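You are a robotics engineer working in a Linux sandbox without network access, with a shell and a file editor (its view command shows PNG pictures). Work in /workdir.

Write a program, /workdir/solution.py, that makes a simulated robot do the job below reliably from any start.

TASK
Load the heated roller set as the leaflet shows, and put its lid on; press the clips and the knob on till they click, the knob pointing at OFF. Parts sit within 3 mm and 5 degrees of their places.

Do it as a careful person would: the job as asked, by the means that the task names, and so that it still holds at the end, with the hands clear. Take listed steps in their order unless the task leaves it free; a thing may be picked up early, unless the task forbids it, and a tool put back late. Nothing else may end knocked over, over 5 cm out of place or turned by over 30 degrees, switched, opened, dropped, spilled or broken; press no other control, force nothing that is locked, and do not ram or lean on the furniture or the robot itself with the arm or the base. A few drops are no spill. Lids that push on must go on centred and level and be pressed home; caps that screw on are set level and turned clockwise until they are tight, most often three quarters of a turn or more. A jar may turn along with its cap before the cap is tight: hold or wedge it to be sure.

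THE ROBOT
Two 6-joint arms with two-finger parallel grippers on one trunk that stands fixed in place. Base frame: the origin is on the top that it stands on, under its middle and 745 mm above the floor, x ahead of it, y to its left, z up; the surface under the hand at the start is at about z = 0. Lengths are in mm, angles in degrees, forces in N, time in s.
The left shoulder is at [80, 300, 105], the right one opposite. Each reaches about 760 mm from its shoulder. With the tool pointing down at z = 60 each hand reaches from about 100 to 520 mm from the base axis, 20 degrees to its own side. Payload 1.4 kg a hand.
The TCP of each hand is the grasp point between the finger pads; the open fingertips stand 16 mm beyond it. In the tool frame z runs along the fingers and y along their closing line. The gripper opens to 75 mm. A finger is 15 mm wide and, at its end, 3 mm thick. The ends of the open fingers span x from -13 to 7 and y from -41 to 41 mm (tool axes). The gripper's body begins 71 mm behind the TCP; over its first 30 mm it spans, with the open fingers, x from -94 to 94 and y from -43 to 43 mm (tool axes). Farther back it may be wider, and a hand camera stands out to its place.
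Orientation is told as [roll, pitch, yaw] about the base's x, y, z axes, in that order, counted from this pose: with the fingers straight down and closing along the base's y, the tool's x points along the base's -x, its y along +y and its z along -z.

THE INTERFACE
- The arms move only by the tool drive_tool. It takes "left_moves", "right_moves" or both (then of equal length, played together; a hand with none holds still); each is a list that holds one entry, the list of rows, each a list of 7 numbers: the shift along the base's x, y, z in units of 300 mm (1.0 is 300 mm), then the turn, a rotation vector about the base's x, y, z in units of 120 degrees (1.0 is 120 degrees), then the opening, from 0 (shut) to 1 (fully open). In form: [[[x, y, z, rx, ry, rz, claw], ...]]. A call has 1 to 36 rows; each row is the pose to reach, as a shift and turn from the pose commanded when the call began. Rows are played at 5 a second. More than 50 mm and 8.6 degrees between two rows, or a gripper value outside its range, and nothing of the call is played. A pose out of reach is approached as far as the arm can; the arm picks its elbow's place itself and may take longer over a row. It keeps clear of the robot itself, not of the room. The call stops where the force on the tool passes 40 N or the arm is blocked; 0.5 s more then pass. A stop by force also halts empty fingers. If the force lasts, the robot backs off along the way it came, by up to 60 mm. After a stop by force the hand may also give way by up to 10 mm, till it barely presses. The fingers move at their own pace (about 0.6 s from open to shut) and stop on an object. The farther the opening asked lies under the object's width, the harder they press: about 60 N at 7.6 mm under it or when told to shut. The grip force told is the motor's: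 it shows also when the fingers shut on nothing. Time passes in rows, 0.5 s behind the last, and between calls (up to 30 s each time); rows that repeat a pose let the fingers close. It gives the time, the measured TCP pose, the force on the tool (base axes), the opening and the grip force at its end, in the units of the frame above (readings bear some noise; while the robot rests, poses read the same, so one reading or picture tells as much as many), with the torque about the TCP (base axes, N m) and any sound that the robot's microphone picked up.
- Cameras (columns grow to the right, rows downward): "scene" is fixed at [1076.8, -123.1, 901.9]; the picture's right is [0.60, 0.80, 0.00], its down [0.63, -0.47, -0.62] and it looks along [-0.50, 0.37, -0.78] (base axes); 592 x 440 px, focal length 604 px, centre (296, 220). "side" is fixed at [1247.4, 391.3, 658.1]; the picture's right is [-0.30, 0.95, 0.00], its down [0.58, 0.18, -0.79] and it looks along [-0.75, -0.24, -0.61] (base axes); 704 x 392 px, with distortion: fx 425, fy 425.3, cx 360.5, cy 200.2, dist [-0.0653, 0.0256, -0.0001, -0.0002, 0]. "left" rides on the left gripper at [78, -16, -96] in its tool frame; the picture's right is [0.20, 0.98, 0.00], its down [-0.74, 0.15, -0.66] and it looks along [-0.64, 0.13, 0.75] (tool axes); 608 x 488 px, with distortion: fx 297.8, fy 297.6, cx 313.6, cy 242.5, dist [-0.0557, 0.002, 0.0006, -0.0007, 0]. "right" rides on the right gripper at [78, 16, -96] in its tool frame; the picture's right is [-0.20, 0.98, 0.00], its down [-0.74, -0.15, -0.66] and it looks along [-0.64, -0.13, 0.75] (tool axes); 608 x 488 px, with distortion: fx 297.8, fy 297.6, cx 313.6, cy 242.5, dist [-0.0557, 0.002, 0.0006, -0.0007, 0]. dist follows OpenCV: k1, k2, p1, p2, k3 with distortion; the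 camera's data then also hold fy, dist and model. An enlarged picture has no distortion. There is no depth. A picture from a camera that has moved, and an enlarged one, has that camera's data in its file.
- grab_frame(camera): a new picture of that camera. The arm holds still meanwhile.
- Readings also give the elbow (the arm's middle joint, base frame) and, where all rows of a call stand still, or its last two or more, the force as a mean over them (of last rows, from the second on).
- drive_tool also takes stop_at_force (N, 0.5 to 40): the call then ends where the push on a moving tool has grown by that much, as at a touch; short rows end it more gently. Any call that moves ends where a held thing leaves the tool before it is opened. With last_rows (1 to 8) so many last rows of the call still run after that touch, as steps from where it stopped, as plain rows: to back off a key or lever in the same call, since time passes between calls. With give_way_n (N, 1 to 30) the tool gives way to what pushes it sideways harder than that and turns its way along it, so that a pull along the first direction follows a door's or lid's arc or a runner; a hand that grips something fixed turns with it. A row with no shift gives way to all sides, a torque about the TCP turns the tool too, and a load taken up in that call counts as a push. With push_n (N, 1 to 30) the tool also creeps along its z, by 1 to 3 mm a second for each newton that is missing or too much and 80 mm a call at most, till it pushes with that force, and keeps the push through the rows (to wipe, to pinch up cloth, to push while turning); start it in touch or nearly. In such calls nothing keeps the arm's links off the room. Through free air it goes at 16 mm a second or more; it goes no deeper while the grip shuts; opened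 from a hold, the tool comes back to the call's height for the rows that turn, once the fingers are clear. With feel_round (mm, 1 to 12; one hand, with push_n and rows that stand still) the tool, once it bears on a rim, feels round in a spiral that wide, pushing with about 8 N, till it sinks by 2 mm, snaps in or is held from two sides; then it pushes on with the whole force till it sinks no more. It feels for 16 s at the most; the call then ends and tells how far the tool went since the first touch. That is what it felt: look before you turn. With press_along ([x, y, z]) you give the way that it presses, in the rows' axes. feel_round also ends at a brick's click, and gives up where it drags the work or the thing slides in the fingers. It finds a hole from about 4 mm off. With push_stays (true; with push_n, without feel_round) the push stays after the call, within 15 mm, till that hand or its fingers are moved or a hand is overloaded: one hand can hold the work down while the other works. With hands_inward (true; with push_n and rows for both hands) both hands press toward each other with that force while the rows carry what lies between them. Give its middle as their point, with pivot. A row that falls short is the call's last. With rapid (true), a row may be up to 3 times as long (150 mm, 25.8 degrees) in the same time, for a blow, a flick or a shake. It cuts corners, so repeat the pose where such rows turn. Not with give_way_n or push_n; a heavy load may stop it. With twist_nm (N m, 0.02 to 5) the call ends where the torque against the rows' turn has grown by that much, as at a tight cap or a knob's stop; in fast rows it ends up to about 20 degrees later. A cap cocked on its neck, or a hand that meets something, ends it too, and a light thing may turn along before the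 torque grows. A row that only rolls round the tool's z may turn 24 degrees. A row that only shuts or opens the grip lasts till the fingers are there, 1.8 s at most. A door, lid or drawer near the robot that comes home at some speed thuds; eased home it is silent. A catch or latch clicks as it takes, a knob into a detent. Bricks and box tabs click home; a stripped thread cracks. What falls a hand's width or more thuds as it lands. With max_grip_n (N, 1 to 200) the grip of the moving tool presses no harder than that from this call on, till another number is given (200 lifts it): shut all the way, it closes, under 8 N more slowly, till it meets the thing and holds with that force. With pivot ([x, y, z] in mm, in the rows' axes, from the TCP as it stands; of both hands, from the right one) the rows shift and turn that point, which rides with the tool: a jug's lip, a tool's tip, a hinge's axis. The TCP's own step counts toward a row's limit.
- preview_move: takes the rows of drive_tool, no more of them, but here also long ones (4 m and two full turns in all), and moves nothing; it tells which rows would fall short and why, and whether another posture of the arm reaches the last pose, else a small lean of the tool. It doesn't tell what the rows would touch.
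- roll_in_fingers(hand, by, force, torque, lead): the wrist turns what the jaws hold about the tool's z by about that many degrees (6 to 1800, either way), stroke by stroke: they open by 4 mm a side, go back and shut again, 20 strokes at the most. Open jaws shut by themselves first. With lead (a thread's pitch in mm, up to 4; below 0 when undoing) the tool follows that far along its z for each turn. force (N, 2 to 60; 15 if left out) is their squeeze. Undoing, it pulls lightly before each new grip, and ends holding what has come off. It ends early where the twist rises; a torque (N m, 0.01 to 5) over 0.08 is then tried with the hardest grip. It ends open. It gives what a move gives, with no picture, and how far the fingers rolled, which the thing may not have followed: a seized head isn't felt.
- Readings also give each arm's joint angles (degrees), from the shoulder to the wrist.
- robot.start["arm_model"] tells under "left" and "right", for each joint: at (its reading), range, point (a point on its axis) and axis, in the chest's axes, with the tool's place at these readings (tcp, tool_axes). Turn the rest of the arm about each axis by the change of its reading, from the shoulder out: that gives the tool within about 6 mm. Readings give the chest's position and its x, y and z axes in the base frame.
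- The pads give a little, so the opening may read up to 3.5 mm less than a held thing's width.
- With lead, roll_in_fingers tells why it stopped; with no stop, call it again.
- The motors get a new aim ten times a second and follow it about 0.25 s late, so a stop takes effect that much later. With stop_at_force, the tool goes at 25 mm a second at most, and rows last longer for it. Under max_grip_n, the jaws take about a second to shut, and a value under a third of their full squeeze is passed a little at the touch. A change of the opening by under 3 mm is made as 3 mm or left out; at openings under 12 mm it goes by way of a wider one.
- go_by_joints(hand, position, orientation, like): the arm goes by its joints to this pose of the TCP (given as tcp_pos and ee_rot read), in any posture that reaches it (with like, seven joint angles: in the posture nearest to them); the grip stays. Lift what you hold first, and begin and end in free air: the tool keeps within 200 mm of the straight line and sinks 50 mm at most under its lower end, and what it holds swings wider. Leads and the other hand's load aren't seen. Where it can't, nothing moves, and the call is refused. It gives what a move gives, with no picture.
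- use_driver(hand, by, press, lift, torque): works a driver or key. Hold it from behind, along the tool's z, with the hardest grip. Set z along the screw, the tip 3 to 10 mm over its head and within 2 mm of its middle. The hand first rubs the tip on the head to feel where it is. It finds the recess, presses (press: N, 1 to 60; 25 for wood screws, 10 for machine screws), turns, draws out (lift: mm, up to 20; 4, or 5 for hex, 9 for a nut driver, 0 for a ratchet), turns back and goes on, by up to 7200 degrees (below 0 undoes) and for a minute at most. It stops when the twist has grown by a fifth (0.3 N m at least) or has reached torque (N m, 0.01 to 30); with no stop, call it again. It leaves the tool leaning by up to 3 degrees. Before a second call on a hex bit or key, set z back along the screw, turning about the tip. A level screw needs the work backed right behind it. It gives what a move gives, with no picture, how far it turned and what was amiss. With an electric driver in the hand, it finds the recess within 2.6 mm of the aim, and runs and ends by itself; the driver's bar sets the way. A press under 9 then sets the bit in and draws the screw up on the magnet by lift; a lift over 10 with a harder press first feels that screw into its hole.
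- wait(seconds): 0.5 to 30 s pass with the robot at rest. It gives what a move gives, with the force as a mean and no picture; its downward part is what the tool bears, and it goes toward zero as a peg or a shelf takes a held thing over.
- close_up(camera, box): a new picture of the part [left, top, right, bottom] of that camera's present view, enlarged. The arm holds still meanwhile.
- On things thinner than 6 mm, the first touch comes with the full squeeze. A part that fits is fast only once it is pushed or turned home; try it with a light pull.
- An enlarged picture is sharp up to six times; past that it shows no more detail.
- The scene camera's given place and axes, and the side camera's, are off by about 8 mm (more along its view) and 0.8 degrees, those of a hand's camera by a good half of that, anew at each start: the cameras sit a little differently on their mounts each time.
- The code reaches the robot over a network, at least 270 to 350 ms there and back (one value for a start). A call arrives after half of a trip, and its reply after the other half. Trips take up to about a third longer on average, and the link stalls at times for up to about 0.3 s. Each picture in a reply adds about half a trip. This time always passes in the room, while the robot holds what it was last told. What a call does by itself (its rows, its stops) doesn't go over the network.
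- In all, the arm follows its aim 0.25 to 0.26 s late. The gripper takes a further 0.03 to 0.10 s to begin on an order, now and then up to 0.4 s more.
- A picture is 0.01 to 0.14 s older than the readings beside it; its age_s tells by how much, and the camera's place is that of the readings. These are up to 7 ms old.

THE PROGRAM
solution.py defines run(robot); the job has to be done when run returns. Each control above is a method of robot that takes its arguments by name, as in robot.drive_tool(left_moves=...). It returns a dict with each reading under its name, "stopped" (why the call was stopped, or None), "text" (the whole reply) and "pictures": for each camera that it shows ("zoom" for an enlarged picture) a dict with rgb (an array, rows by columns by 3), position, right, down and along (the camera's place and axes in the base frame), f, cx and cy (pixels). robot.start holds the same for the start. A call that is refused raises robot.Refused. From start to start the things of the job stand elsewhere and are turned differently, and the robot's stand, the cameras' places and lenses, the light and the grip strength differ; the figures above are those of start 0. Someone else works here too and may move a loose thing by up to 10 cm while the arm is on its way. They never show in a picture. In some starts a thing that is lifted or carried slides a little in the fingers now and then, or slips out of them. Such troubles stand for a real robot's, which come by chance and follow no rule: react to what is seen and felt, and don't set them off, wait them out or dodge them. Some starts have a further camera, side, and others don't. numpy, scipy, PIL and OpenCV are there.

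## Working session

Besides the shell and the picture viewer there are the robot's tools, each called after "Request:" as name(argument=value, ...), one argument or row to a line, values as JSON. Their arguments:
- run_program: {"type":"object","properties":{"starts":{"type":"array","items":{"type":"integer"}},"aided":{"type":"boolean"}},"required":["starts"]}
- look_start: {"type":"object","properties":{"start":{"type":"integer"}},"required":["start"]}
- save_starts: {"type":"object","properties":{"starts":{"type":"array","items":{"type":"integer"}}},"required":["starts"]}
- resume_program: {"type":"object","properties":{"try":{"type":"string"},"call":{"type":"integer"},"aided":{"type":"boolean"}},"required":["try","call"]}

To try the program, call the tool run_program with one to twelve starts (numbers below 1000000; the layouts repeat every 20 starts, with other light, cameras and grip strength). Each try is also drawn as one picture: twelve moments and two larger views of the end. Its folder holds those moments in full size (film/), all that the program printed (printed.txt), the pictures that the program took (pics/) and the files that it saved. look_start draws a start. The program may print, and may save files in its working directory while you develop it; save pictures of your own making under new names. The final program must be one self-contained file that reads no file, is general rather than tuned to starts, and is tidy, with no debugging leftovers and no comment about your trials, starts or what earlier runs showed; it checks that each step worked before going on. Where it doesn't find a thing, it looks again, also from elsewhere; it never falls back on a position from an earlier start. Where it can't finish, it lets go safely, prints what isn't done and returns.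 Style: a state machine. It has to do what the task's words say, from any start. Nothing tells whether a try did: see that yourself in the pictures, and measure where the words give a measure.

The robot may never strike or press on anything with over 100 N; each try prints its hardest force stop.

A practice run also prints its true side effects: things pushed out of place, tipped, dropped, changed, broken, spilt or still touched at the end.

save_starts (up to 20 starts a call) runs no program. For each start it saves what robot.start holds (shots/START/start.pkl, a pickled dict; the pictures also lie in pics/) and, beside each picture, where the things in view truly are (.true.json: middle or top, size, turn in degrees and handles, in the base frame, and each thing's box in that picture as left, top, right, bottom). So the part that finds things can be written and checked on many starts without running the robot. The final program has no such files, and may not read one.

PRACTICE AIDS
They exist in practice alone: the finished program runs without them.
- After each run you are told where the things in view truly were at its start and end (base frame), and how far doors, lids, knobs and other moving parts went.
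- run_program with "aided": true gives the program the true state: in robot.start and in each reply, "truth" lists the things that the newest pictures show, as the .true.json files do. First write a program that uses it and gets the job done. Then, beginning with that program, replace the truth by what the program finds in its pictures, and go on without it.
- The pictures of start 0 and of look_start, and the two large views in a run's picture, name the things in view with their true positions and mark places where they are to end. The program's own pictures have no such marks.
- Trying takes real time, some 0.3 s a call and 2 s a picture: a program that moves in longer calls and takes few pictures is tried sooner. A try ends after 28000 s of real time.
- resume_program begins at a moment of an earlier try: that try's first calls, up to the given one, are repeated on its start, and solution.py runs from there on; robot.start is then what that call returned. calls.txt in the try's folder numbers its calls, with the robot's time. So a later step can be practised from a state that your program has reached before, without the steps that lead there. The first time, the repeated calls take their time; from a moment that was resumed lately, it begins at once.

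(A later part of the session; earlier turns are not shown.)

```bash
cd /workdir; python3 -c "
import json,glob
for s in range(20):
    T={}
    for f in glob.glob(f'shots/{s}/pics/*.true.json'):
        for t in json.load(open(f))['things']:
            T[(t['name'],tuple(t['centre']))]=t
    print(s,[ (t['name'][-6:],int(t['centre'][0]),int(t['centre'][1]),int(t['yaw']),t['foot_top_z'][0]) for t in T.values() if t['name'].split()[0] not in('large','medium','small')], len(T))
"
cat > solution.py <<'E'
import numpy as np
def run(robot):
    print(robot.start['text'])
    robot.close_up(camera='side', box=[140,60,300,280])
    robot.close_up(camera='side', box=[140,90,240,190])
    robot.close_up(camera='side', box=[200,70,300,170])
    robot.close_up(camera='side', box=[170,170,290,280])
    robot.close_up(camera='scene', box=[120,185,260,290])
    robot.close_up(camera='scene', box=[230,180,360,300])
    robot.close_up(camera='left', box=[0,80,200,260])
    robot.close_up(camera='left', box=[190,130,330,300])
E
```

```text
0 [('heater', 552, 121, -179, 9.0), ('er lid', 827, 166, -89, 9.0), ('r clip', 670, 268, -174, 9.0), ('r clip', 610, 267, 173, 9.0)] 16
1 [('heater', 553, 137, 180, 9.0), ('er lid', 829, 175, -90, 9.0), ('r clip', 674, 281, -175, 9.0), ('r clip', 614, 281, 172, 9.0)] 16
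2 [('heater', 548, 119, 180, 9.0), ('er lid', 823, 159, -90, 9.0), ('r clip', 668, 264, -175, 9.0), ('r clip', 608, 264, 172, 9.0)] 16
3 [('heater', 549, 124, -179, 9.0), ('er lid', 823, 168, -89, 9.0), ('r clip', 666, 271, -174, 9.0), ('r clip', 606, 270, 173, 9.0)] 16
4 [('heater', 553, 117, -178, 9.0), ('er lid', 827, 167, -88, 9.0), ('r clip', 668, 266, -173, 9.0), ('r clip', 608, 264, 174, 9.0)] 16
5 [('heater', 544, 125, 179, 9.0), ('er lid', 820, 162, -91, 9.0), ('r clip', 666, 269, -176, 9.0), ('r clip', 606, 269, 171, 9.0)] 16
6 [('heater', 546, 123, 178, 9.0), ('er lid', 822, 154, -92, 9.0), ('r clip', 671, 264, -177, 9.0), ('r clip', 611, 266, 170, 9.0)] 16
7 [('heater', 551, 112, 180, 9.0), ('er lid', 826, 151, -90, 9.0), ('r clip', 672, 257, -175, 9.0), ('r clip', 612, 257, 172, 9.0)] 16
8 [('heater', 547, 131, 179, 9.0), ('er lid', 823, 166, -91, 9.0), ('r clip', 669, 274, -176, 9.0), ('r clip', 609, 275, 171, 9.0)] 16
9 [('heater', 544, 128, 179, 9.0), ('er lid', 819, 163, -91, 9.0), ('r clip', 666, 271, -176, 9.0), ('r clip', 606, 272, 171, 9.0)] 16
10 [('heater', 554, 125, -179, 9.0), ('er lid', 828, 169, -89, 9.0), ('r clip', 671, 271, -174, 9.0), ('r clip', 611, 271, 173, 9.0)] 16
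11 [('heater', 552, 132, 178, 9.0), ('er lid', 828, 164, -92, 9.0), ('r clip', 676, 273, -177, 9.0), ('r clip', 616, 275, 170, 9.0)] 16
12 [('heater', 548, 119, -179, 9.0), ('er lid', 823, 162, -89, 9.0), ('r clip', 666, 265, -174, 9.0), ('r clip', 606, 265, 173, 9.0)] 16
13 [('heater', 550, 142, 180, 9.0), ('er lid', 825, 182, -90, 9.0), ('r clip', 670, 287, -175, 9.0), ('r clip', 610, 287, 172, 9.0)] 16
14 [('heater', 550, 142, 180, 9.0), ('er lid', 825, 182, -90, 9.0), ('r clip', 670, 287, -175, 9.0), ('r clip', 610, 287, 172, 9.0)] 16
15 [('heater', 550, 142, 180, 9.0), ('er lid', 825, 182, -90, 9.0), ('r clip', 670, 287, -175, 9.0), ('r clip', 610, 287, 172, 9.0)] 16
16 [('heater', 550, 142, 180, 9.0), ('er lid', 825, 182, -90, 9.0), ('r clip', 670, 287, -175, 9.0), ('r clip', 610, 287, 172, 9.0)] 16
17 [('heater', 550, 142, 180, 9.0), ('er lid', 825, 182, -90, 9.0), ('r clip', 670, 287, -175, 9.0), ('r clip', 610, 287, 172, 9.0)] 16
18 [('heater', 550, 142, 180, 9.0), ('er lid', 825, 182, -90, 9.0), ('r clip', 670, 287, -175, 9.0), ('r clip', 610, 287, 172, 9.0)] 16
19 [('heater', 550, 142, 180, 9.0), ('er lid', 825, 182, -90, 9.0), ('r clip', 670, 287, -175, 9.0), ('r clip', 610, 287, 172, 9.0)] 16
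```

Request:
run_program(
  starts=[0],
  aided=true,
)

```text
start 0: the program ran to its end; ended at 4 s after 8 calls; force stops 0; side effects: none; picture: runs/003_start0/film.png
truly, at the start (base frame, mm): roller heater middle [552.0, 121.0, 53.0], turned -179.0 degrees; large roller middle [345.0, 258.0, 40.0], turned -179.0 degrees; large roller middle [280.0, 191.0, 40.0], turned -179.0 degrees; large roller middle [215.0, 124.0, 40.0], turned -179.0 degrees; roller lid middle [827.0, 166.0, 57.0], turned -89.0 degrees; large roller middle [348.0, 60.0, 40.0], turned -179.0 degrees; medium roller middle [279.0, 257.0, 40.0], turned -179.0 degrees; medium roller middle [214.0, 190.0, 40.0], turned -179.0 degrees; medium roller middle [347.0, 126.0, 40.0], turned -179.0 degrees; medium roller middle [282.0, 59.0, 40.0], turned -179.0 degrees; small roller middle [213.0, 256.0, 40.0], turned -179.0 degrees; small roller middle [346.0, 192.0, 40.0], turned -179.0 degrees; small roller middle [281.0, 125.0, 40.0], turned -179.0 degrees; small roller middle [217.0, 58.0, 40.0], turned -179.0 degrees; roller clip middle [670.0, 268.0, 27.0], turned -174.0 degrees; roller clip middle [610.0, 267.0, 27.0], turned 173.0 degrees
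truly, at the end (base frame, mm): roller heater middle [552.0, 121.0, 53.0], turned -179.0 degrees; large roller middle [345.0, 258.0, 40.0], turned -179.0 degrees; large roller middle [280.0, 191.0, 40.0], turned -179.0 degrees; large roller middle [215.0, 124.0, 40.0], turned -179.0 degrees; roller lid middle [827.0, 166.0, 57.0], turned -89.0 degrees; large roller middle [348.0, 60.0, 40.0], turned -179.0 degrees; medium roller middle [279.0, 257.0, 40.0], turned -179.0 degrees; medium roller middle [214.0, 190.0, 40.0], turned -179.0 degrees; medium roller middle [347.0, 126.0, 40.0], turned -179.0 degrees; medium roller middle [282.0, 59.0, 40.0], turned -179.0 degrees; small roller middle [213.0, 256.0, 40.0], turned -179.0 degrees; small roller middle [346.0, 192.0, 40.0], turned -179.0 degrees; small roller middle [281.0, 125.0, 40.0], turned -179.0 degrees; small roller middle [217.0, 58.0, 40.0], turned -179.0 degrees; roller clip middle [670.0, 268.0, 27.0], turned -174.0 degrees; roller clip middle [610.0, 267.0, 27.0], turned 173.0 degrees
time: 0.0
left_tcp_pos: [399.7, 291.6, 115.7]
left_ee_rot: [-1.1, -0.3, 0.3]
left_contact_force: [0.1, 0.5, 0.0]
left_moment: [-0.01, 0.01, 0.03]
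left_gripper_width: 75.0
left_finger_force: 0.1
left_joint angles: [0.7, 24.8, 0.0, 76.4, 78.5, 88.9, 1.0]
left_elbow: [190.9, 298.1, 345.2]
right_tcp_pos: [399.2, -292.9, 122.5]
right_ee_rot: [1.1, 0.5, -0.4]
right_contact_force: [0.3, 0.1, -0.2]
right_moment: [0.03, -0.07, -0.01]
right_gripper_width: 75.0
right_finger_force: 0.0
right_joint angles: [0.6, 25.5, 0.0, 74.0, 81.0, 88.9, 0.9]
right_elbow: [193.9, -299.1, 343.0]
chest position: [0.0, 0.0, 105.1]
chest axes: [[1.0, 0.0, 0.0], [0.0, 1.0, 0.0], [0.0, 0.0, 1.0]]
```

```bash
cd /workdir; ls -R runs/003_start0; cat runs/003_start0/calls.txt; cat runs/003_start0/pics/001*.json; python3 -c "
import cv2,glob
for f in sorted(glob.glob('runs/003_start0/pics/*.png')): print(f,cv2.imread(f).shape)"
```

```text
runs/003_start0:
calls.txt
film
film.png
pics
printed.txt
solution.py

runs/003_start0/film:
00_0s.png
01_0s.png
02_0s.png
03_0s.png
04_0s.png
05_0s.png
06_4s.png
07_4s.png
08_4s.png
09_4s.png
10_4s.png
11_4s.png

runs/003_start0/pics:
000_left.json
000_left.png
000_right.json
000_right.png
000_scene.json
000_scene.png
000_side.json
000_side.png
001_zoom.json
001_zoom.png
002_zoom.json
002_zoom.png
003_zoom.json
003_zoom.png
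004_zoom.json
004_zoom.png
005_zoom.json
005_zoom.png
006_zoom.json
006_zoom.png
007_zoom.json
007_zoom.png
008_zoom.json
008_zoom.png
1 0.2 s close_up
2 0.8 s close_up
3 1.3 s close_up
4 1.8 s close_up
5 2.4 s close_up
6 3.0 s close_up
7 3.5 s close_up
8 4.0 s close_up
{"position": [1247.4, 391.3, 658.1], "right": [-0.2997, 0.954, 0.0], "down": [0.5842, 0.1835, -0.7906], "along": [-0.7542, -0.2369, -0.6124], "f": 739.6, "cx": 600.6, "cy": 249.0, "age_s": 0.047}runs/003_start0/pics/000_left.png (488, 608, 3)
runs/003_start0/pics/000_right.png (488, 608, 3)
runs/003_start0/pics/000_scene.png (440, 592, 3)
runs/003_start0/pics/000_side.png (392, 704, 3)
runs/003_start0/pics/001_zoom.png (390, 704, 3)
runs/003_start0/pics/002_zoom.png (390, 704, 3)
runs/003_start0/pics/003_zoom.png (390, 704, 3)
runs/003_start0/pics/004_zoom.png (390, 704, 3)
runs/003_start0/pics/005_zoom.png (440, 592, 3)
runs/003_start0/pics/006_zoom.png (440, 592, 3)
runs/003_start0/pics/007_zoom.png (486, 608, 3)
runs/003_start0/pics/008_zoom.png (486, 608, 3)
```

View /workdir/runs/003_start0/film.png

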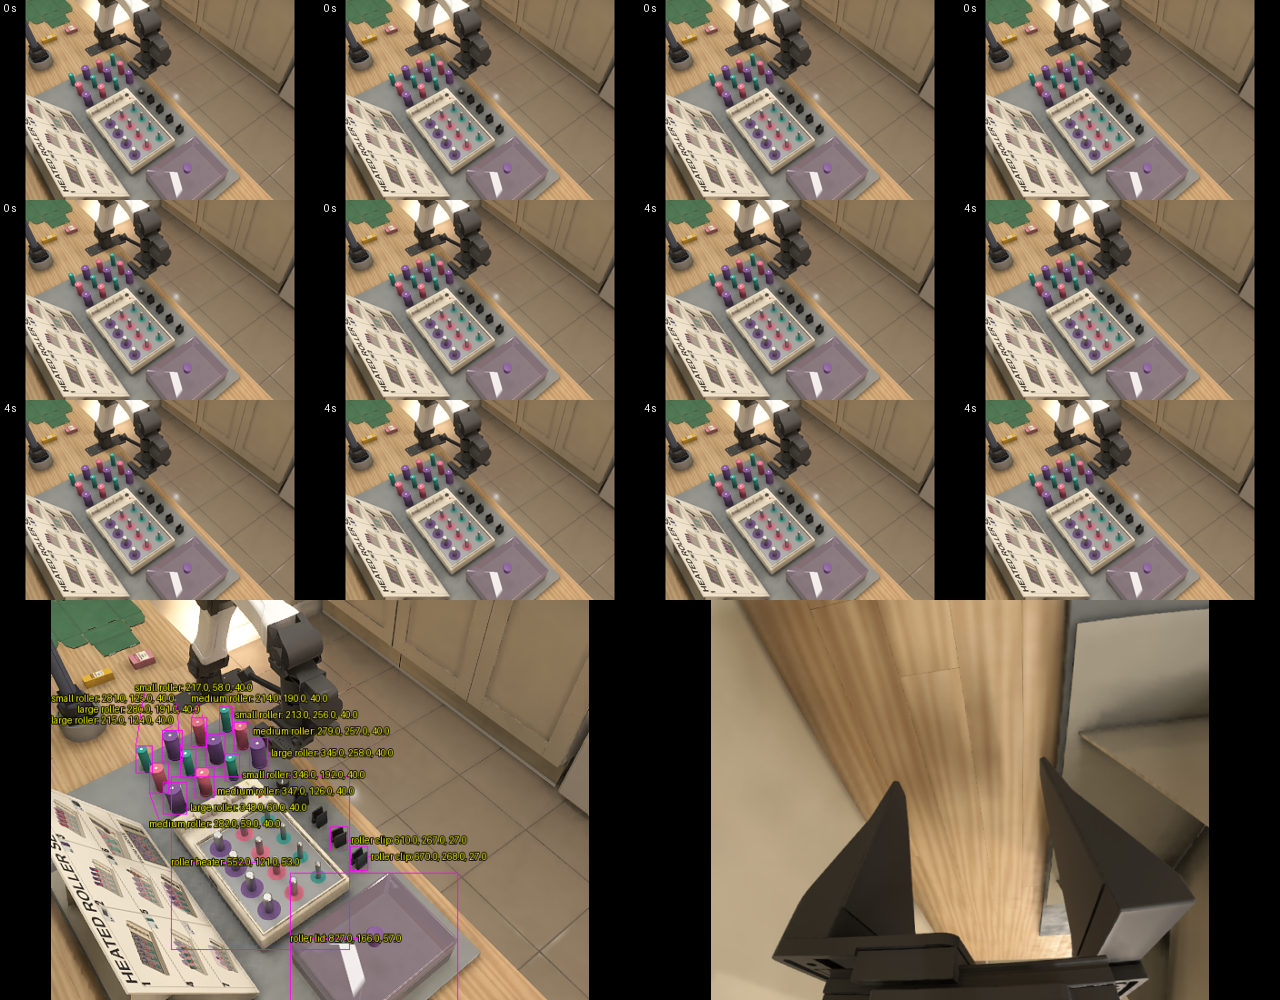

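```bash
cd /workdir; cat > mont.py <<'E'
import sys,cv2,numpy as np
def mont(out,files,cols=2,scale=1.0,label=True):
    ims=[cv2.imread(f) if isinstance(f,str) else f for f in files]
    if scale!=1: ims=[cv2.resize(i,None,fx=scale,fy=scale,interpolation=cv2.INTER_AREA if scale<1 else cv2.INTER_CUBIC) for i in ims]
    h=max(i.shape[0] for i in ims);w=max(i.shape[1] for i in ims)
    rows=(len(ims)+cols-1)//cols
    M=np.zeros((rows*h,cols*w,3),np.uint8)
    for k,i in enumerate(ims):
        r,c=divmod(k,cols); M[r*h:r*h+i.shape[0],c*w:c*w+i.shape[1]]=i
        if label and isinstance(files[k],str): cv2.putText(M,files[k].split('/')[-1][:-4],(c*w+4,r*h+14),0,0.5,(0,255,255),1)
    cv2.imwrite(out,M)
if __name__=='__main__':
    mont(sys.argv[1],sys.argv[4:],int(sys.argv[2]),float(sys.argv[3]))
E
python3 mont.py v/a.png 2 1 runs/003_start0/pics/00[1-4]_zoom.png; python3 mont.py v/b.png 2 1 runs/003_start0/pics/00[5-8]_zoom.png
```

```text
(no output)
```

View /workdir/v/a.png

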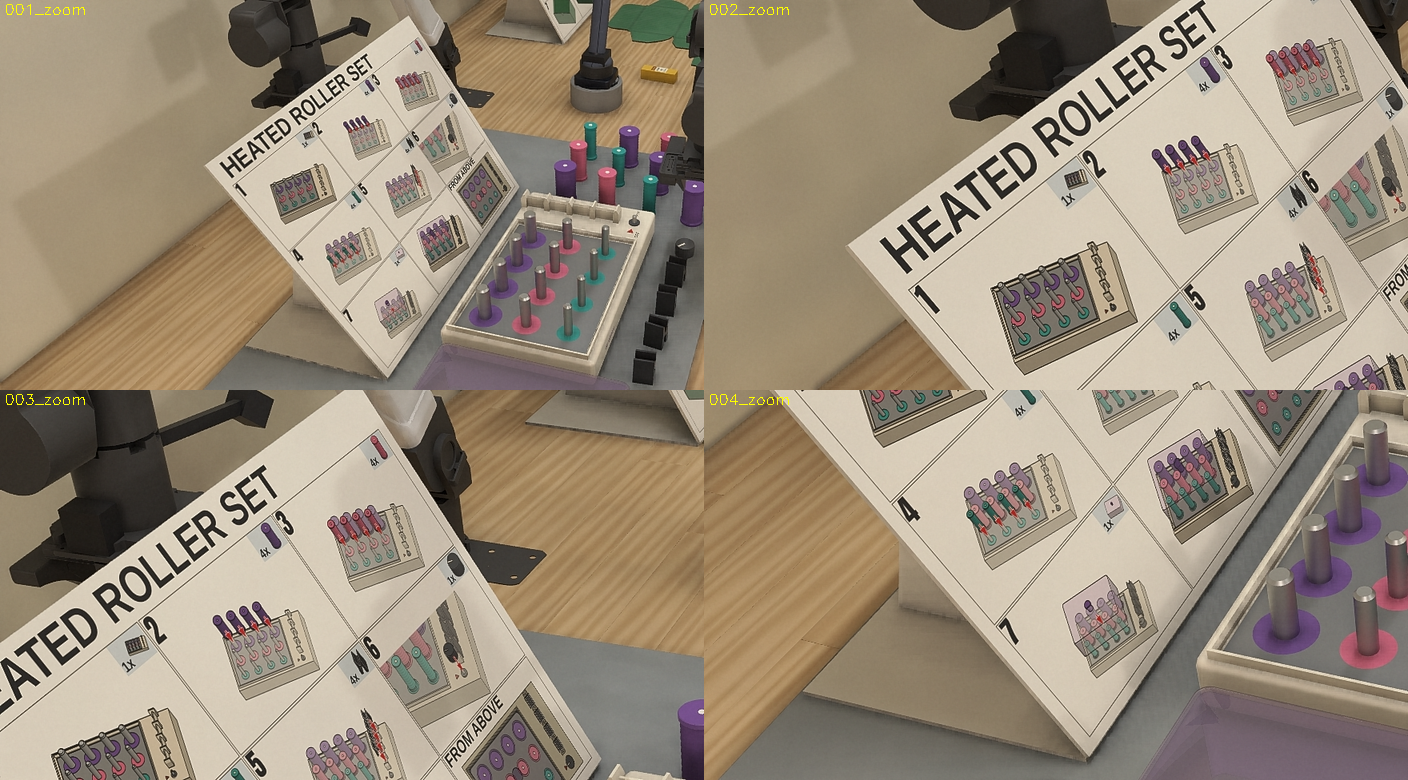

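View /workdir/v/b.png

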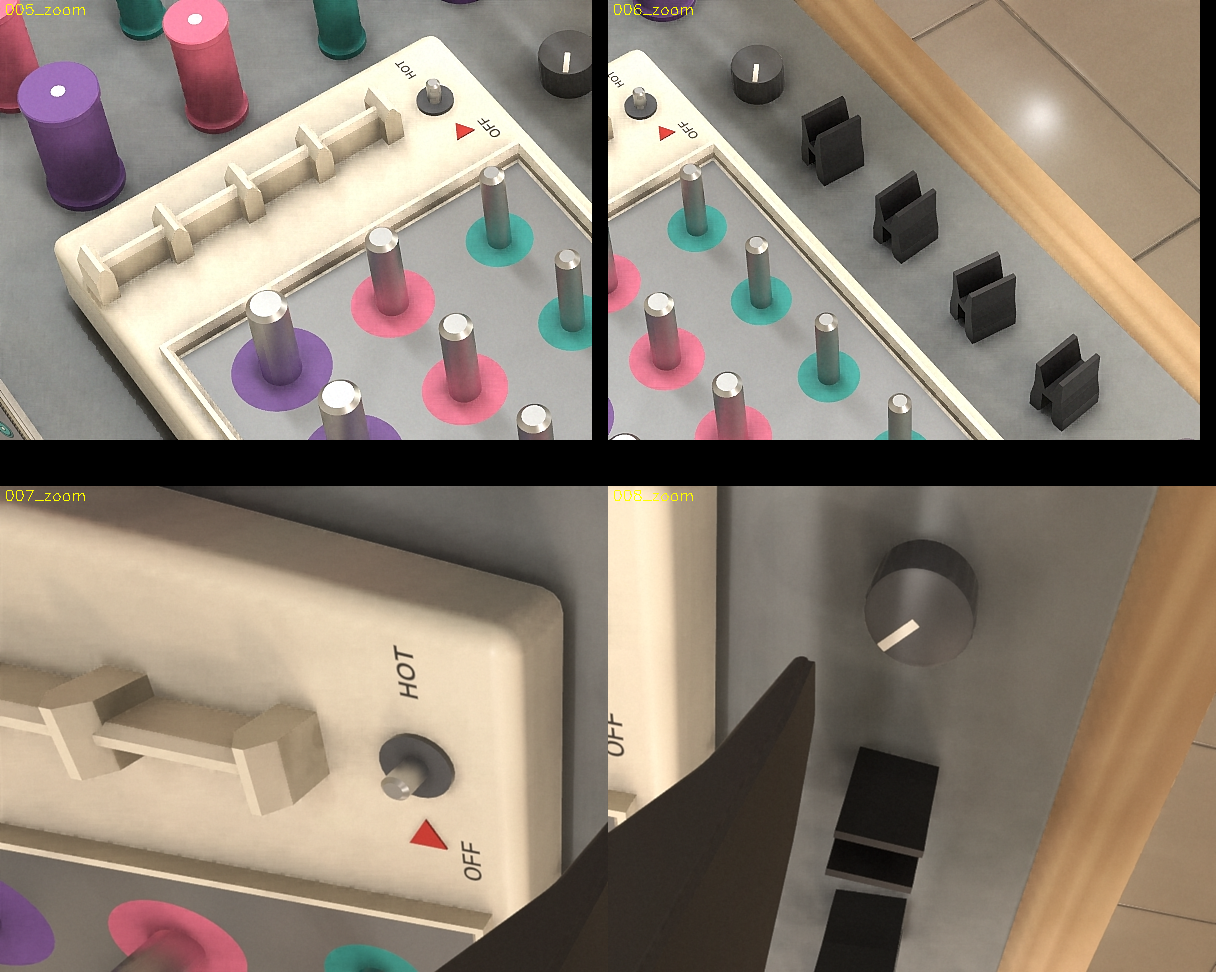

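```bash
cd /workdir; cat > geo.py <<'E'
import numpy as np, cv2, json
def camof(p):
    if isinstance(p,str):
        d=json.load(open(p[:-4]+'.json')); d['bgr']=cv2.imread(p); p=d
    return p
def Rc(c): return np.array([c['right'],c['down'],c['along']],float)
def K(c): return np.array([[c['f'],0,c['cx']],[0,c.get('fy',c['f']),c['cy']],[0,0,1.]])
def proj(c,P):
    P=np.atleast_2d(np.array(P,float)); Q=(P-np.array(c['position']))@Rc(c).T
    d=np.array(c.get('dist',[0]*5),float)
    return cv2.projectPoints(Q,np.zeros(3),np.zeros(3),K(c),d)[0][:,0]
def ray(c,uv):
    uv=np.atleast_2d(np.array(uv,float))
    n=cv2.undistortPoints(uv[:,None],K(c),np.array(c.get('dist',[0]*5),float))[:,0]
    return np.c_[n,np.ones(len(n))]@Rc(c)
def onz(c,uv,z):
    r=ray(c,uv); o=np.array(c['position']); return o+r*((z-o[2])/r[:,2])[:,None]
E
cat > solution.py <<'E'
import numpy as np, cv2
def proj(c,P):
    R=np.array([c['right'],c['down'],c['along']]); q=R@(np.array(P,float)-c['position'])
    return np.array([c['cx']+c['f']*q[0]/q[2],c['cy']+c['f']*q[1]/q[2]]),q[2]
def run(robot):
    def zoom(cam,P,size):
        c=robot.start['pictures'][cam]; uv,d=proj(c,P); h=size/2*c['f']/d
        H,W=c['rgb'].shape[:2]
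        b=[max(0,uv[0]-h),max(0,uv[1]-h*H/W),min(W,uv[0]+h),min(H,uv[1]+h*H/W)]
        try: robot.close_up(camera=cam,box=[int(v) for v in b])
        except robot.Refused as e: print(e); robot.wait(seconds=0.5)
    for cam in ('scene','side'):
        zoom(cam,[400,290,200],400)
        zoom(cam,[400,-290,200],400)
        zoom(cam,[825,165,50],350)
        zoom(cam,[440,125,50],240)
        zoom(cam,[550,268,30],280)
        zoom(cam,[600,125,50],300)
        zoom(cam,[280,160,40],300)
    for x in (700,590,480):
        for y,z in ((-40,70),(-130,200)):
            zoom('side',[x,y,z],290)
E
```

```text
(no output)
```

Request:
run_program(
  starts=[1,15,4,6],
  aided=true,
)

```text
start 1: the program ran to its end; ended at 10 s after 20 calls; force stops 0; side effects: none; picture: runs/004_start1/film.png
truly, at the start (base frame, mm): roller heater middle [553.0, 137.0, 53.0], turned 180.0 degrees; large roller middle [349.0, 278.0, 40.0], turned 180.0 degrees; large roller middle [283.0, 213.0, 40.0], turned 180.0 degrees; large roller middle [216.0, 147.0, 40.0], turned 180.0 degrees; roller lid middle [829.0, 175.0, 57.0], turned -90.0 degrees; large roller middle [348.0, 80.0, 40.0], turned 180.0 degrees; medium roller middle [283.0, 279.0, 40.0], turned 180.0 degrees; medium roller middle [217.0, 213.0, 40.0], turned 180.0 degrees; medium roller middle [348.0, 146.0, 40.0], turned 180.0 degrees; medium roller middle [282.0, 81.0, 40.0], turned 180.0 degrees; small roller middle [217.0, 279.0, 40.0], turned 180.0 degrees; small roller middle [349.0, 212.0, 40.0], turned 180.0 degrees; small roller middle [282.0, 147.0, 40.0], turned 180.0 degrees; small roller middle [216.0, 81.0, 40.0], turned 180.0 degrees; roller clip middle [674.0, 281.0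, 27.0], turned -175.0 degrees; roller clip middle [614.0, 281.0, 27.0], turned 172.0 degrees
truly, at the end (base frame, mm): roller heater middle [553.0, 137.0, 53.0], turned 180.0 degrees; large roller middle [349.0, 278.0, 40.0], turned 180.0 degrees; large roller middle [283.0, 213.0, 40.0], turned 180.0 degrees; large roller middle [216.0, 147.0, 40.0], turned 180.0 degrees; roller lid middle [829.0, 175.0, 57.0], turned -90.0 degrees; large roller middle [348.0, 80.0, 40.0], turned 180.0 degrees; medium roller middle [283.0, 279.0, 40.0], turned 180.0 degrees; medium roller middle [217.0, 213.0, 40.0], turned 180.0 degrees; medium roller middle [348.0, 146.0, 40.0], turned 180.0 degrees; medium roller middle [282.0, 81.0, 40.0], turned 180.0 degrees; small roller middle [217.0, 279.0, 40.0], turned 180.0 degrees; small roller middle [349.0, 212.0, 40.0], turned 180.0 degrees; small roller middle [282.0, 147.0, 40.0], turned 180.0 degrees; small roller middle [216.0, 81.0, 40.0], turned 180.0 degrees; roller clip middle [674.0, 281.0, 27.0], turned -175.0 degrees; roller clip middle [614.0, 281.0, 27.0], turned 172.0 degrees

start 15: the program ran to its end; ended at 9 s after 20 calls; force stops 0; side effects: none; picture: runs/004_start15/film.png
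truly, at the start (base frame, mm): roller heater middle [550.0, 142.0, 53.0], turned 180.0 degrees; large roller middle [345.0, 282.0, 40.0], turned -180.0 degrees; large roller middle [279.0, 216.0, 40.0], turned 180.0 degrees; large roller middle [213.0, 150.0, 40.0], turned 180.0 degrees; roller lid middle [825.0, 182.0, 57.0], turned -90.0 degrees; large roller middle [345.0, 84.0, 40.0], turned 180.0 degrees; medium roller middle [279.0, 282.0, 40.0], turned -180.0 degrees; medium roller middle [213.0, 216.0, 40.0], turned 180.0 degrees; medium roller middle [345.0, 150.0, 40.0], turned 180.0 degrees; medium roller middle [279.0, 84.0, 40.0], turned 180.0 degrees; small roller middle [213.0, 282.0, 40.0], turned -180.0 degrees; small roller middle [345.0, 216.0, 40.0], turned 180.0 degrees; small roller middle [279.0, 150.0, 40.0], turned 180.0 degrees; small roller middle [213.0, 84.0, 40.0], turned 180.0 degrees; roller clip middle [670.0, 287.0, 27.0], turned -175.0 degrees; roller clip middle [610.0, 287.0, 27.0], turned 172.0 degrees
truly, at the end (base frame, mm): roller heater middle [550.0, 142.0, 53.0], turned 180.0 degrees; large roller middle [345.0, 282.0, 40.0], turned -180.0 degrees; large roller middle [279.0, 216.0, 40.0], turned 180.0 degrees; large roller middle [213.0, 150.0, 40.0], turned 180.0 degrees; roller lid middle [825.0, 182.0, 57.0], turned -90.0 degrees; large roller middle [345.0, 84.0, 40.0], turned 180.0 degrees; medium roller middle [279.0, 282.0, 40.0], turned -180.0 degrees; medium roller middle [213.0, 216.0, 40.0], turned 180.0 degrees; medium roller middle [345.0, 150.0, 40.0], turned 180.0 degrees; medium roller middle [279.0, 84.0, 40.0], turned 180.0 degrees; small roller middle [213.0, 282.0, 40.0], turned -180.0 degrees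; small roller middle [345.0, 216.0, 40.0], turned 180.0 degrees; small roller middle [279.0, 150.0, 40.0], turned 180.0 degrees; small roller middle [213.0, 84.0, 40.0], turned 180.0 degrees; roller clip middle [670.0, 287.0, 27.0], turned -175.0 degrees; roller clip middle [610.0, 287.0, 27.0], turned 172.0 degrees

start 4: the program ran to its end; ended at 10 s after 20 calls; force stops 0; side effects: none; picture: runs/004_start4/film.png
truly, at the start (base frame, mm): roller heater middle [553.0, 117.0, 53.0], turned -178.0 degrees; large roller middle [343.0, 249.0, 40.0], turned -178.0 degrees; large roller middle [280.0, 180.0, 40.0], turned -178.0 degrees; large roller middle [216.0, 112.0, 40.0], turned -178.0 degrees; roller lid middle [827.0, 167.0, 57.0], turned -88.0 degrees; large roller middle [351.0, 51.0, 40.0], turned -178.0 degrees; medium roller middle [277.0, 246.0, 40.0], turned -178.0 degrees; medium roller middle [214.0, 178.0, 40.0], turned -178.0 degrees; medium roller middle [348.0, 117.0, 40.0], turned -178.0 degrees; medium roller middle [285.0, 48.0, 40.0], turned -178.0 degrees; small roller middle [211.0, 244.0, 40.0], turned -178.0 degrees; small roller middle [346.0, 183.0, 40.0], turned -178.0 degrees; small roller middle [282.0, 114.0, 40.0], turned -178.0 degrees; small roller middle [219.0, 46.0, 40.0], turned -178.0 degrees; roller clip middle [668.0, 266.0, 27.0], turned -173.0 degrees; roller clip middle [608.0, 264.0, 27.0], turned 174.0 degrees
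truly, at the end (base frame, mm): roller heater middle [553.0, 117.0, 53.0], turned -178.0 degrees; large roller middle [343.0, 249.0, 40.0], turned -178.0 degrees; large roller middle [280.0, 180.0, 40.0], turned -178.0 degrees; large roller middle [216.0, 112.0, 40.0], turned -178.0 degrees; roller lid middle [827.0, 167.0, 57.0], turned -88.0 degrees; large roller middle [351.0, 51.0, 40.0], turned -178.0 degrees; medium roller middle [277.0, 246.0, 40.0], turned -178.0 degrees; medium roller middle [214.0, 178.0, 40.0], turned -178.0 degrees; medium roller middle [348.0, 117.0, 40.0], turned -178.0 degrees; medium roller middle [285.0, 48.0, 40.0], turned -178.0 degrees; small roller middle [211.0, 244.0, 40.0], turned -178.0 degrees; small roller middle [346.0, 183.0, 40.0], turned -178.0 degrees; small roller middle [282.0, 114.0, 40.0], turned -178.0 degrees; small roller middle [219.0, 46.0, 40.0], turned -178.0 degrees; roller clip middle [668.0, 266.0, 27.0], turned -173.0 degrees; roller clip middle [608.0, 264.0, 27.0], turned 174.0 degrees

start 6: the program ran to its end; ended at 10 s after 20 calls; force stops 0; side effects: none; picture: runs/004_start6/film.png
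truly, at the start (base frame, mm): roller heater middle [546.0, 123.0, 53.0], turned 178.0 degrees; large roller middle [346.0, 269.0, 40.0], turned 178.0 degrees; large roller middle [278.0, 206.0, 40.0], turned 178.0 degrees; large roller middle [210.0, 142.0, 40.0], turned 178.0 degrees; roller lid middle [822.0, 154.0, 57.0], turned -92.0 degrees; large roller middle [339.0, 72.0, 40.0], turned 178.0 degrees; medium roller middle [280.0, 272.0, 40.0], turned 178.0 degrees; medium roller middle [212.0, 208.0, 40.0], turned 178.0 degrees; medium roller middle [341.0, 137.0, 40.0], turned 178.0 degrees; medium roller middle [273.0, 74.0, 40.0], turned 178.0 degrees; small roller middle [214.0, 274.0, 40.0], turned 178.0 degrees; small roller middle [344.0, 203.0, 40.0], turned 178.0 degrees; small roller middle [276.0, 140.0, 40.0], turned 178.0 degrees; small roller middle [207.0, 76.0, 40.0], turned 178.0 degrees; roller clip middle [671.0, 264.0, 27.0], turned -177.0 degrees; roller clip middle [611.0, 266.0, 27.0], turned 170.0 degrees
truly, at the end (base frame, mm): roller heater middle [546.0, 123.0, 53.0], turned 178.0 degrees; large roller middle [346.0, 269.0, 40.0], turned 178.0 degrees; large roller middle [278.0, 206.0, 40.0], turned 178.0 degrees; large roller middle [210.0, 142.0, 40.0], turned 178.0 degrees; roller lid middle [822.0, 154.0, 57.0], turned -92.0 degrees; large roller middle [339.0, 72.0, 40.0], turned 178.0 degrees; medium roller middle [280.0, 272.0, 40.0], turned 178.0 degrees; medium roller middle [212.0, 208.0, 40.0], turned 178.0 degrees; medium roller middle [341.0, 137.0, 40.0], turned 178.0 degrees; medium roller middle [273.0, 74.0, 40.0], turned 178.0 degrees; small roller middle [214.0, 274.0, 40.0], turned 178.0 degrees;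 small roller middle [344.0, 203.0, 40.0], turned 178.0 degrees; small roller middle [276.0, 140.0, 40.0], turned 178.0 degrees; small roller middle [207.0, 76.0, 40.0], turned 178.0 degrees; roller clip middle [671.0, 264.0, 27.0], turned -177.0 degrees; roller clip middle [611.0, 266.0, 27.0], turned 170.0 degrees
```

```bash
cd /workdir; python3 - <<'E'
from geo import *
import glob
# rectify leaflet: plane guess
from mont import mont
r='runs/004_start15/pics/'
mont('v/a.png',[r+f'{i:03d}_zoom.png' for i in range(15,21)],2,1.0)
mont('v/b.png',['runs/004_start1/pics/001_zoom.png','runs/004_start4/pics/001_zoom.png','runs/004_start1/pics/008_zoom.png','runs/004_start15/pics/008_zoom.png'],2,1.0)
E
```

```text
(no output)
```

View /workdir/v/a.png

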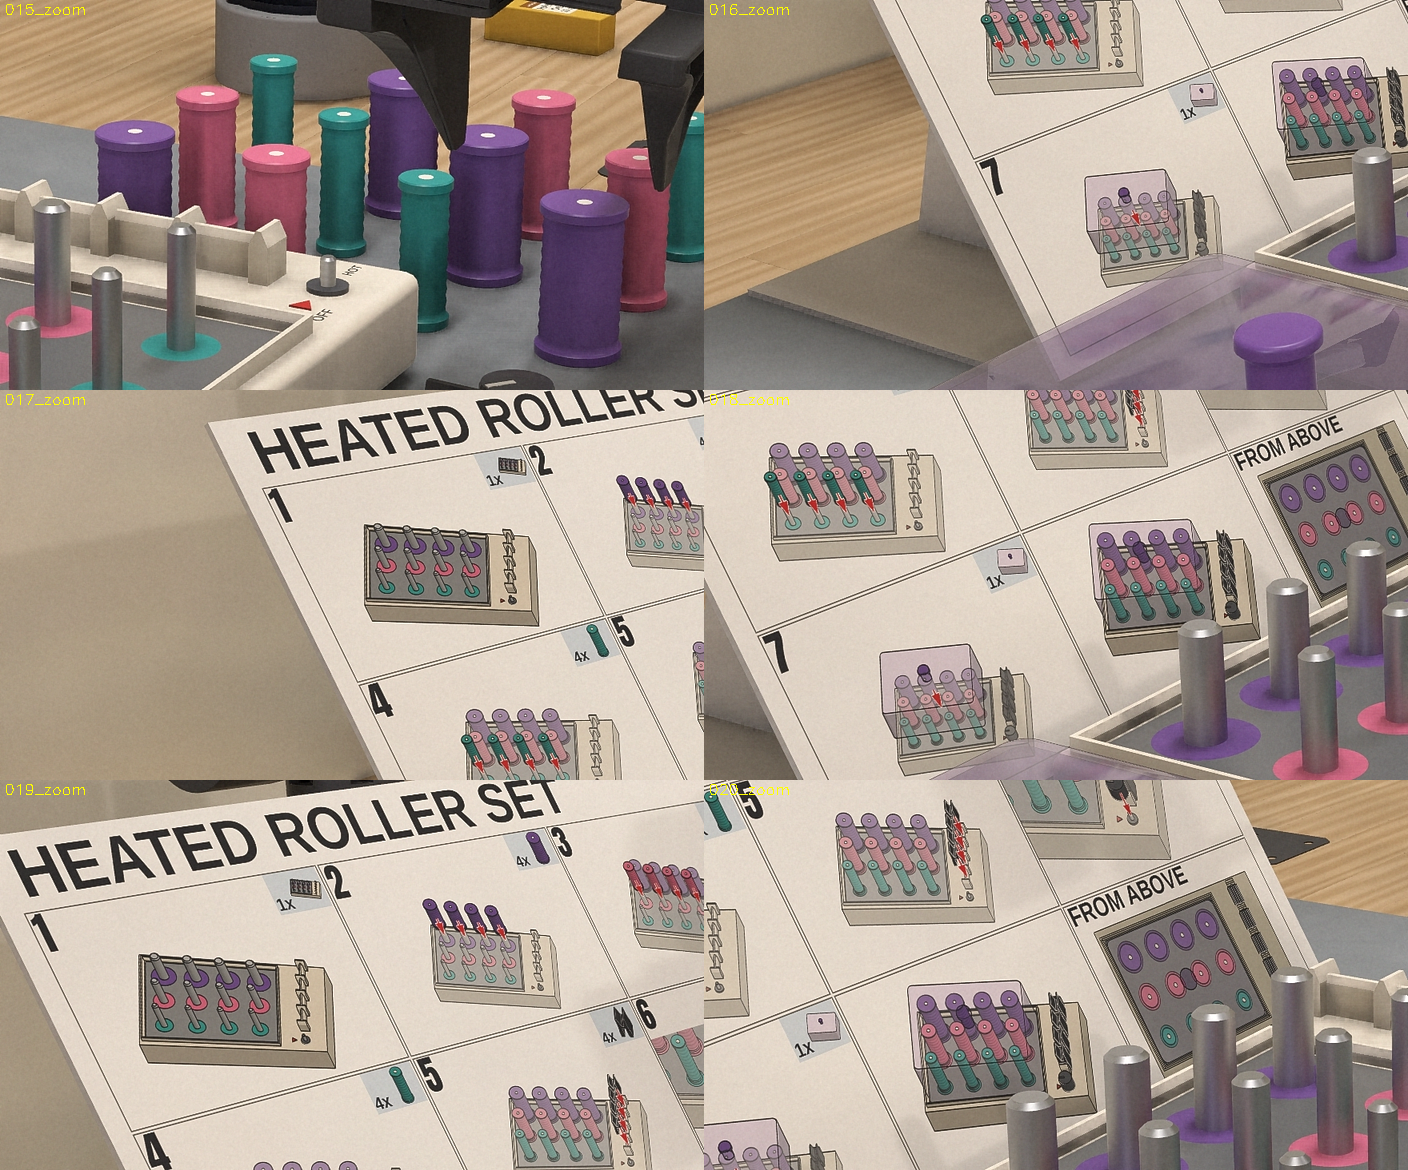

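View /workdir/v/b.png

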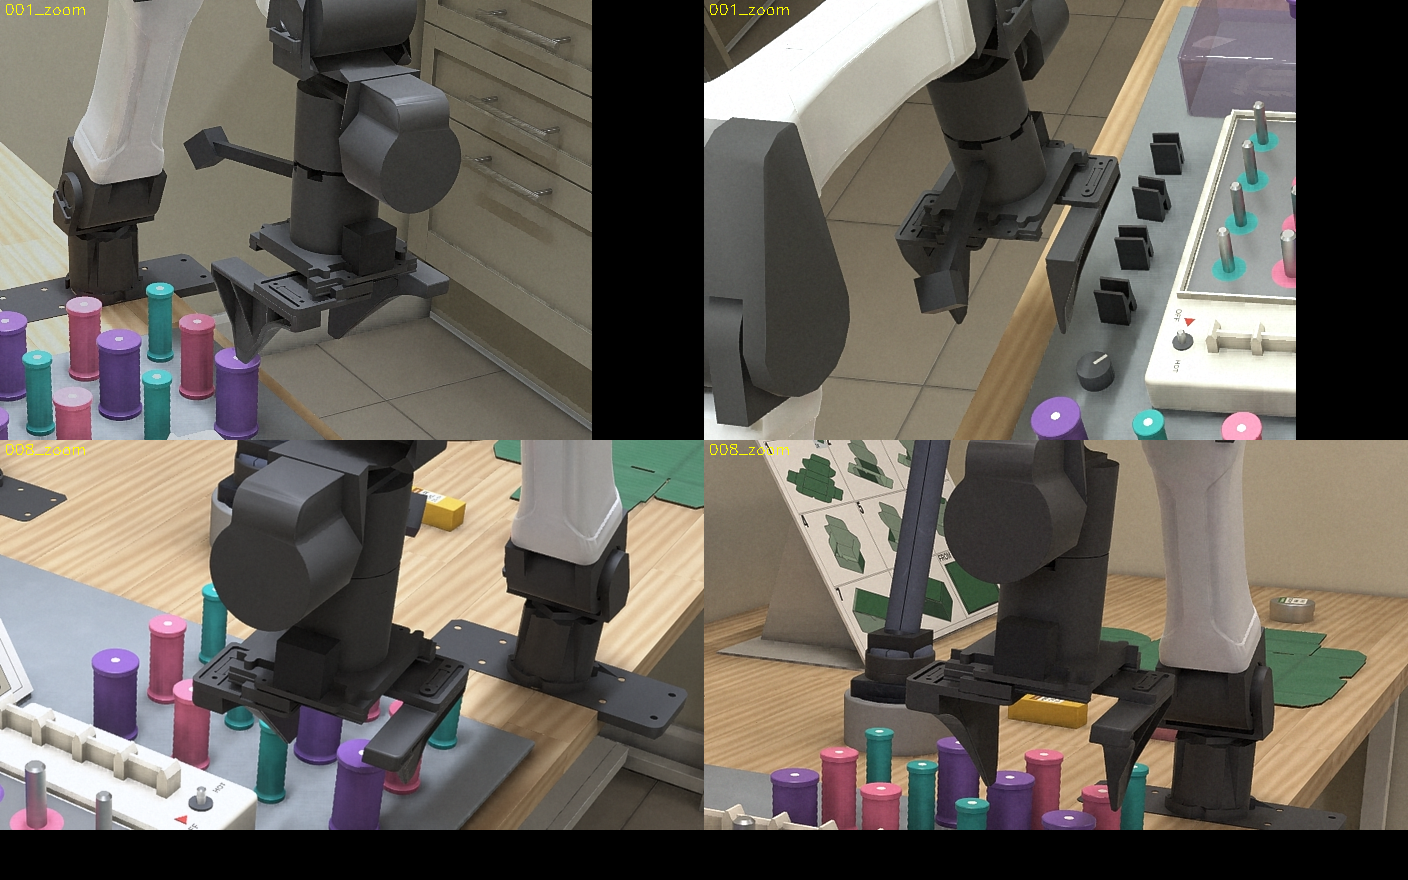

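```bash
cd /workdir; python3 - <<'E'
from mont import mont
mont('v/a.png',['runs/004_start15/pics/010_zoom.png','runs/004_start15/pics/011_zoom.png','runs/004_start15/pics/012_zoom.png','runs/004_start1/pics/012_zoom.png','runs/004_start1/pics/011_zoom.png','runs/004_start6/pics/010_zoom.png'],2,1.0)
E
```

```text
[ WARN:0@0.031] global loadsave.cpp:275 findDecoder imread_('runs/004_start1/pics/012_zoom.png'): can't open/read file: check file path/integrity
Traceback (most recent call last):
  File "<stdin>", line 2, in <module>
  File "/workdir/mont.py", line 5, in mont
    h=max(i.shape[0] for i in ims);w=max(i.shape[1] for i in ims)
  File "/workdir/mont.py", line 5, in <genexpr>
    h=max(i.shape[0] for i in ims);w=max(i.shape[1] for i in ims)
          ^^^^^^^
AttributeError: 'NoneType' object has no attribute 'shape'
```

View /workdir/v/a.png

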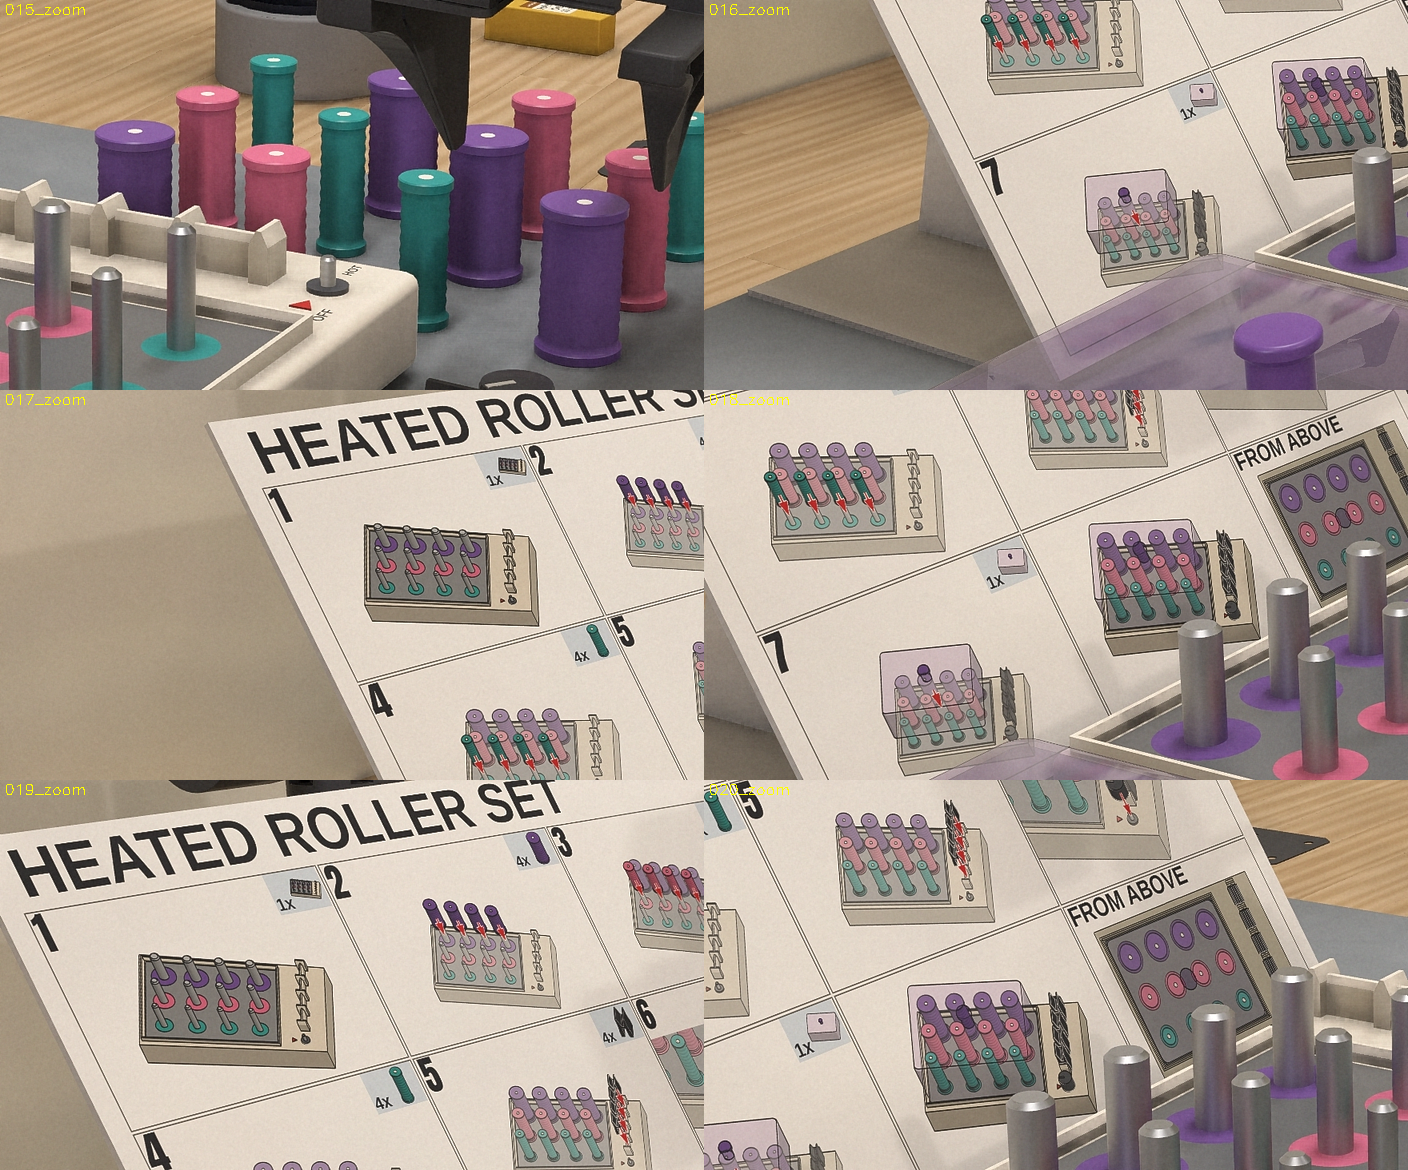

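```bash
cd /workdir; ls runs/004_start1/pics/*zoom.png runs/004_start15/pics/*zoom.png runs/004_start6/pics/*zoom.png| xargs -n1 basename | tr '\n' ' '; python3 - <<'E'
from mont import mont
import glob
z=lambda s,i: sorted(glob.glob(f'runs/004_start{s}/pics/*zoom.png'))[i-1]
mont('v/a.png',[z(15,10),z(15,11),z(15,12),z(1,12),z(1,11),z(6,10)],2,1.0)
E
```

```text
001_zoom.png 002_zoom.png 003_zoom.png 004_zoom.png 005_zoom.png 006_zoom.png 007_zoom.png 008_zoom.png 009_zoom.png 010_zoom.png 011_zoom.png 013_zoom.png 014_zoom.png 015_zoom.png 016_zoom.png 017_zoom.png 018_zoom.png 019_zoom.png 020_zoom.png 021_zoom.png 001_zoom.png 002_zoom.png 003_zoom.png 004_zoom.png 005_zoom.png 006_zoom.png 007_zoom.png 008_zoom.png 009_zoom.png 010_zoom.png 011_zoom.png 012_zoom.png 014_zoom.png 015_zoom.png 016_zoom.png 017_zoom.png 018_zoom.png 019_zoom.png 020_zoom.png 021_zoom.png 001_zoom.png 002_zoom.png 003_zoom.png 004_zoom.png 005_zoom.png 006_zoom.png 007_zoom.png 008_zoom.png 009_zoom.png 010_zoom.png 011_zoom.png 012_zoom.png 014_zoom.png 015_zoom.png 016_zoom.png 017_zoom.png 018_zoom.png 019_zoom.png 020_zoom.png 021_zoom.png 
```

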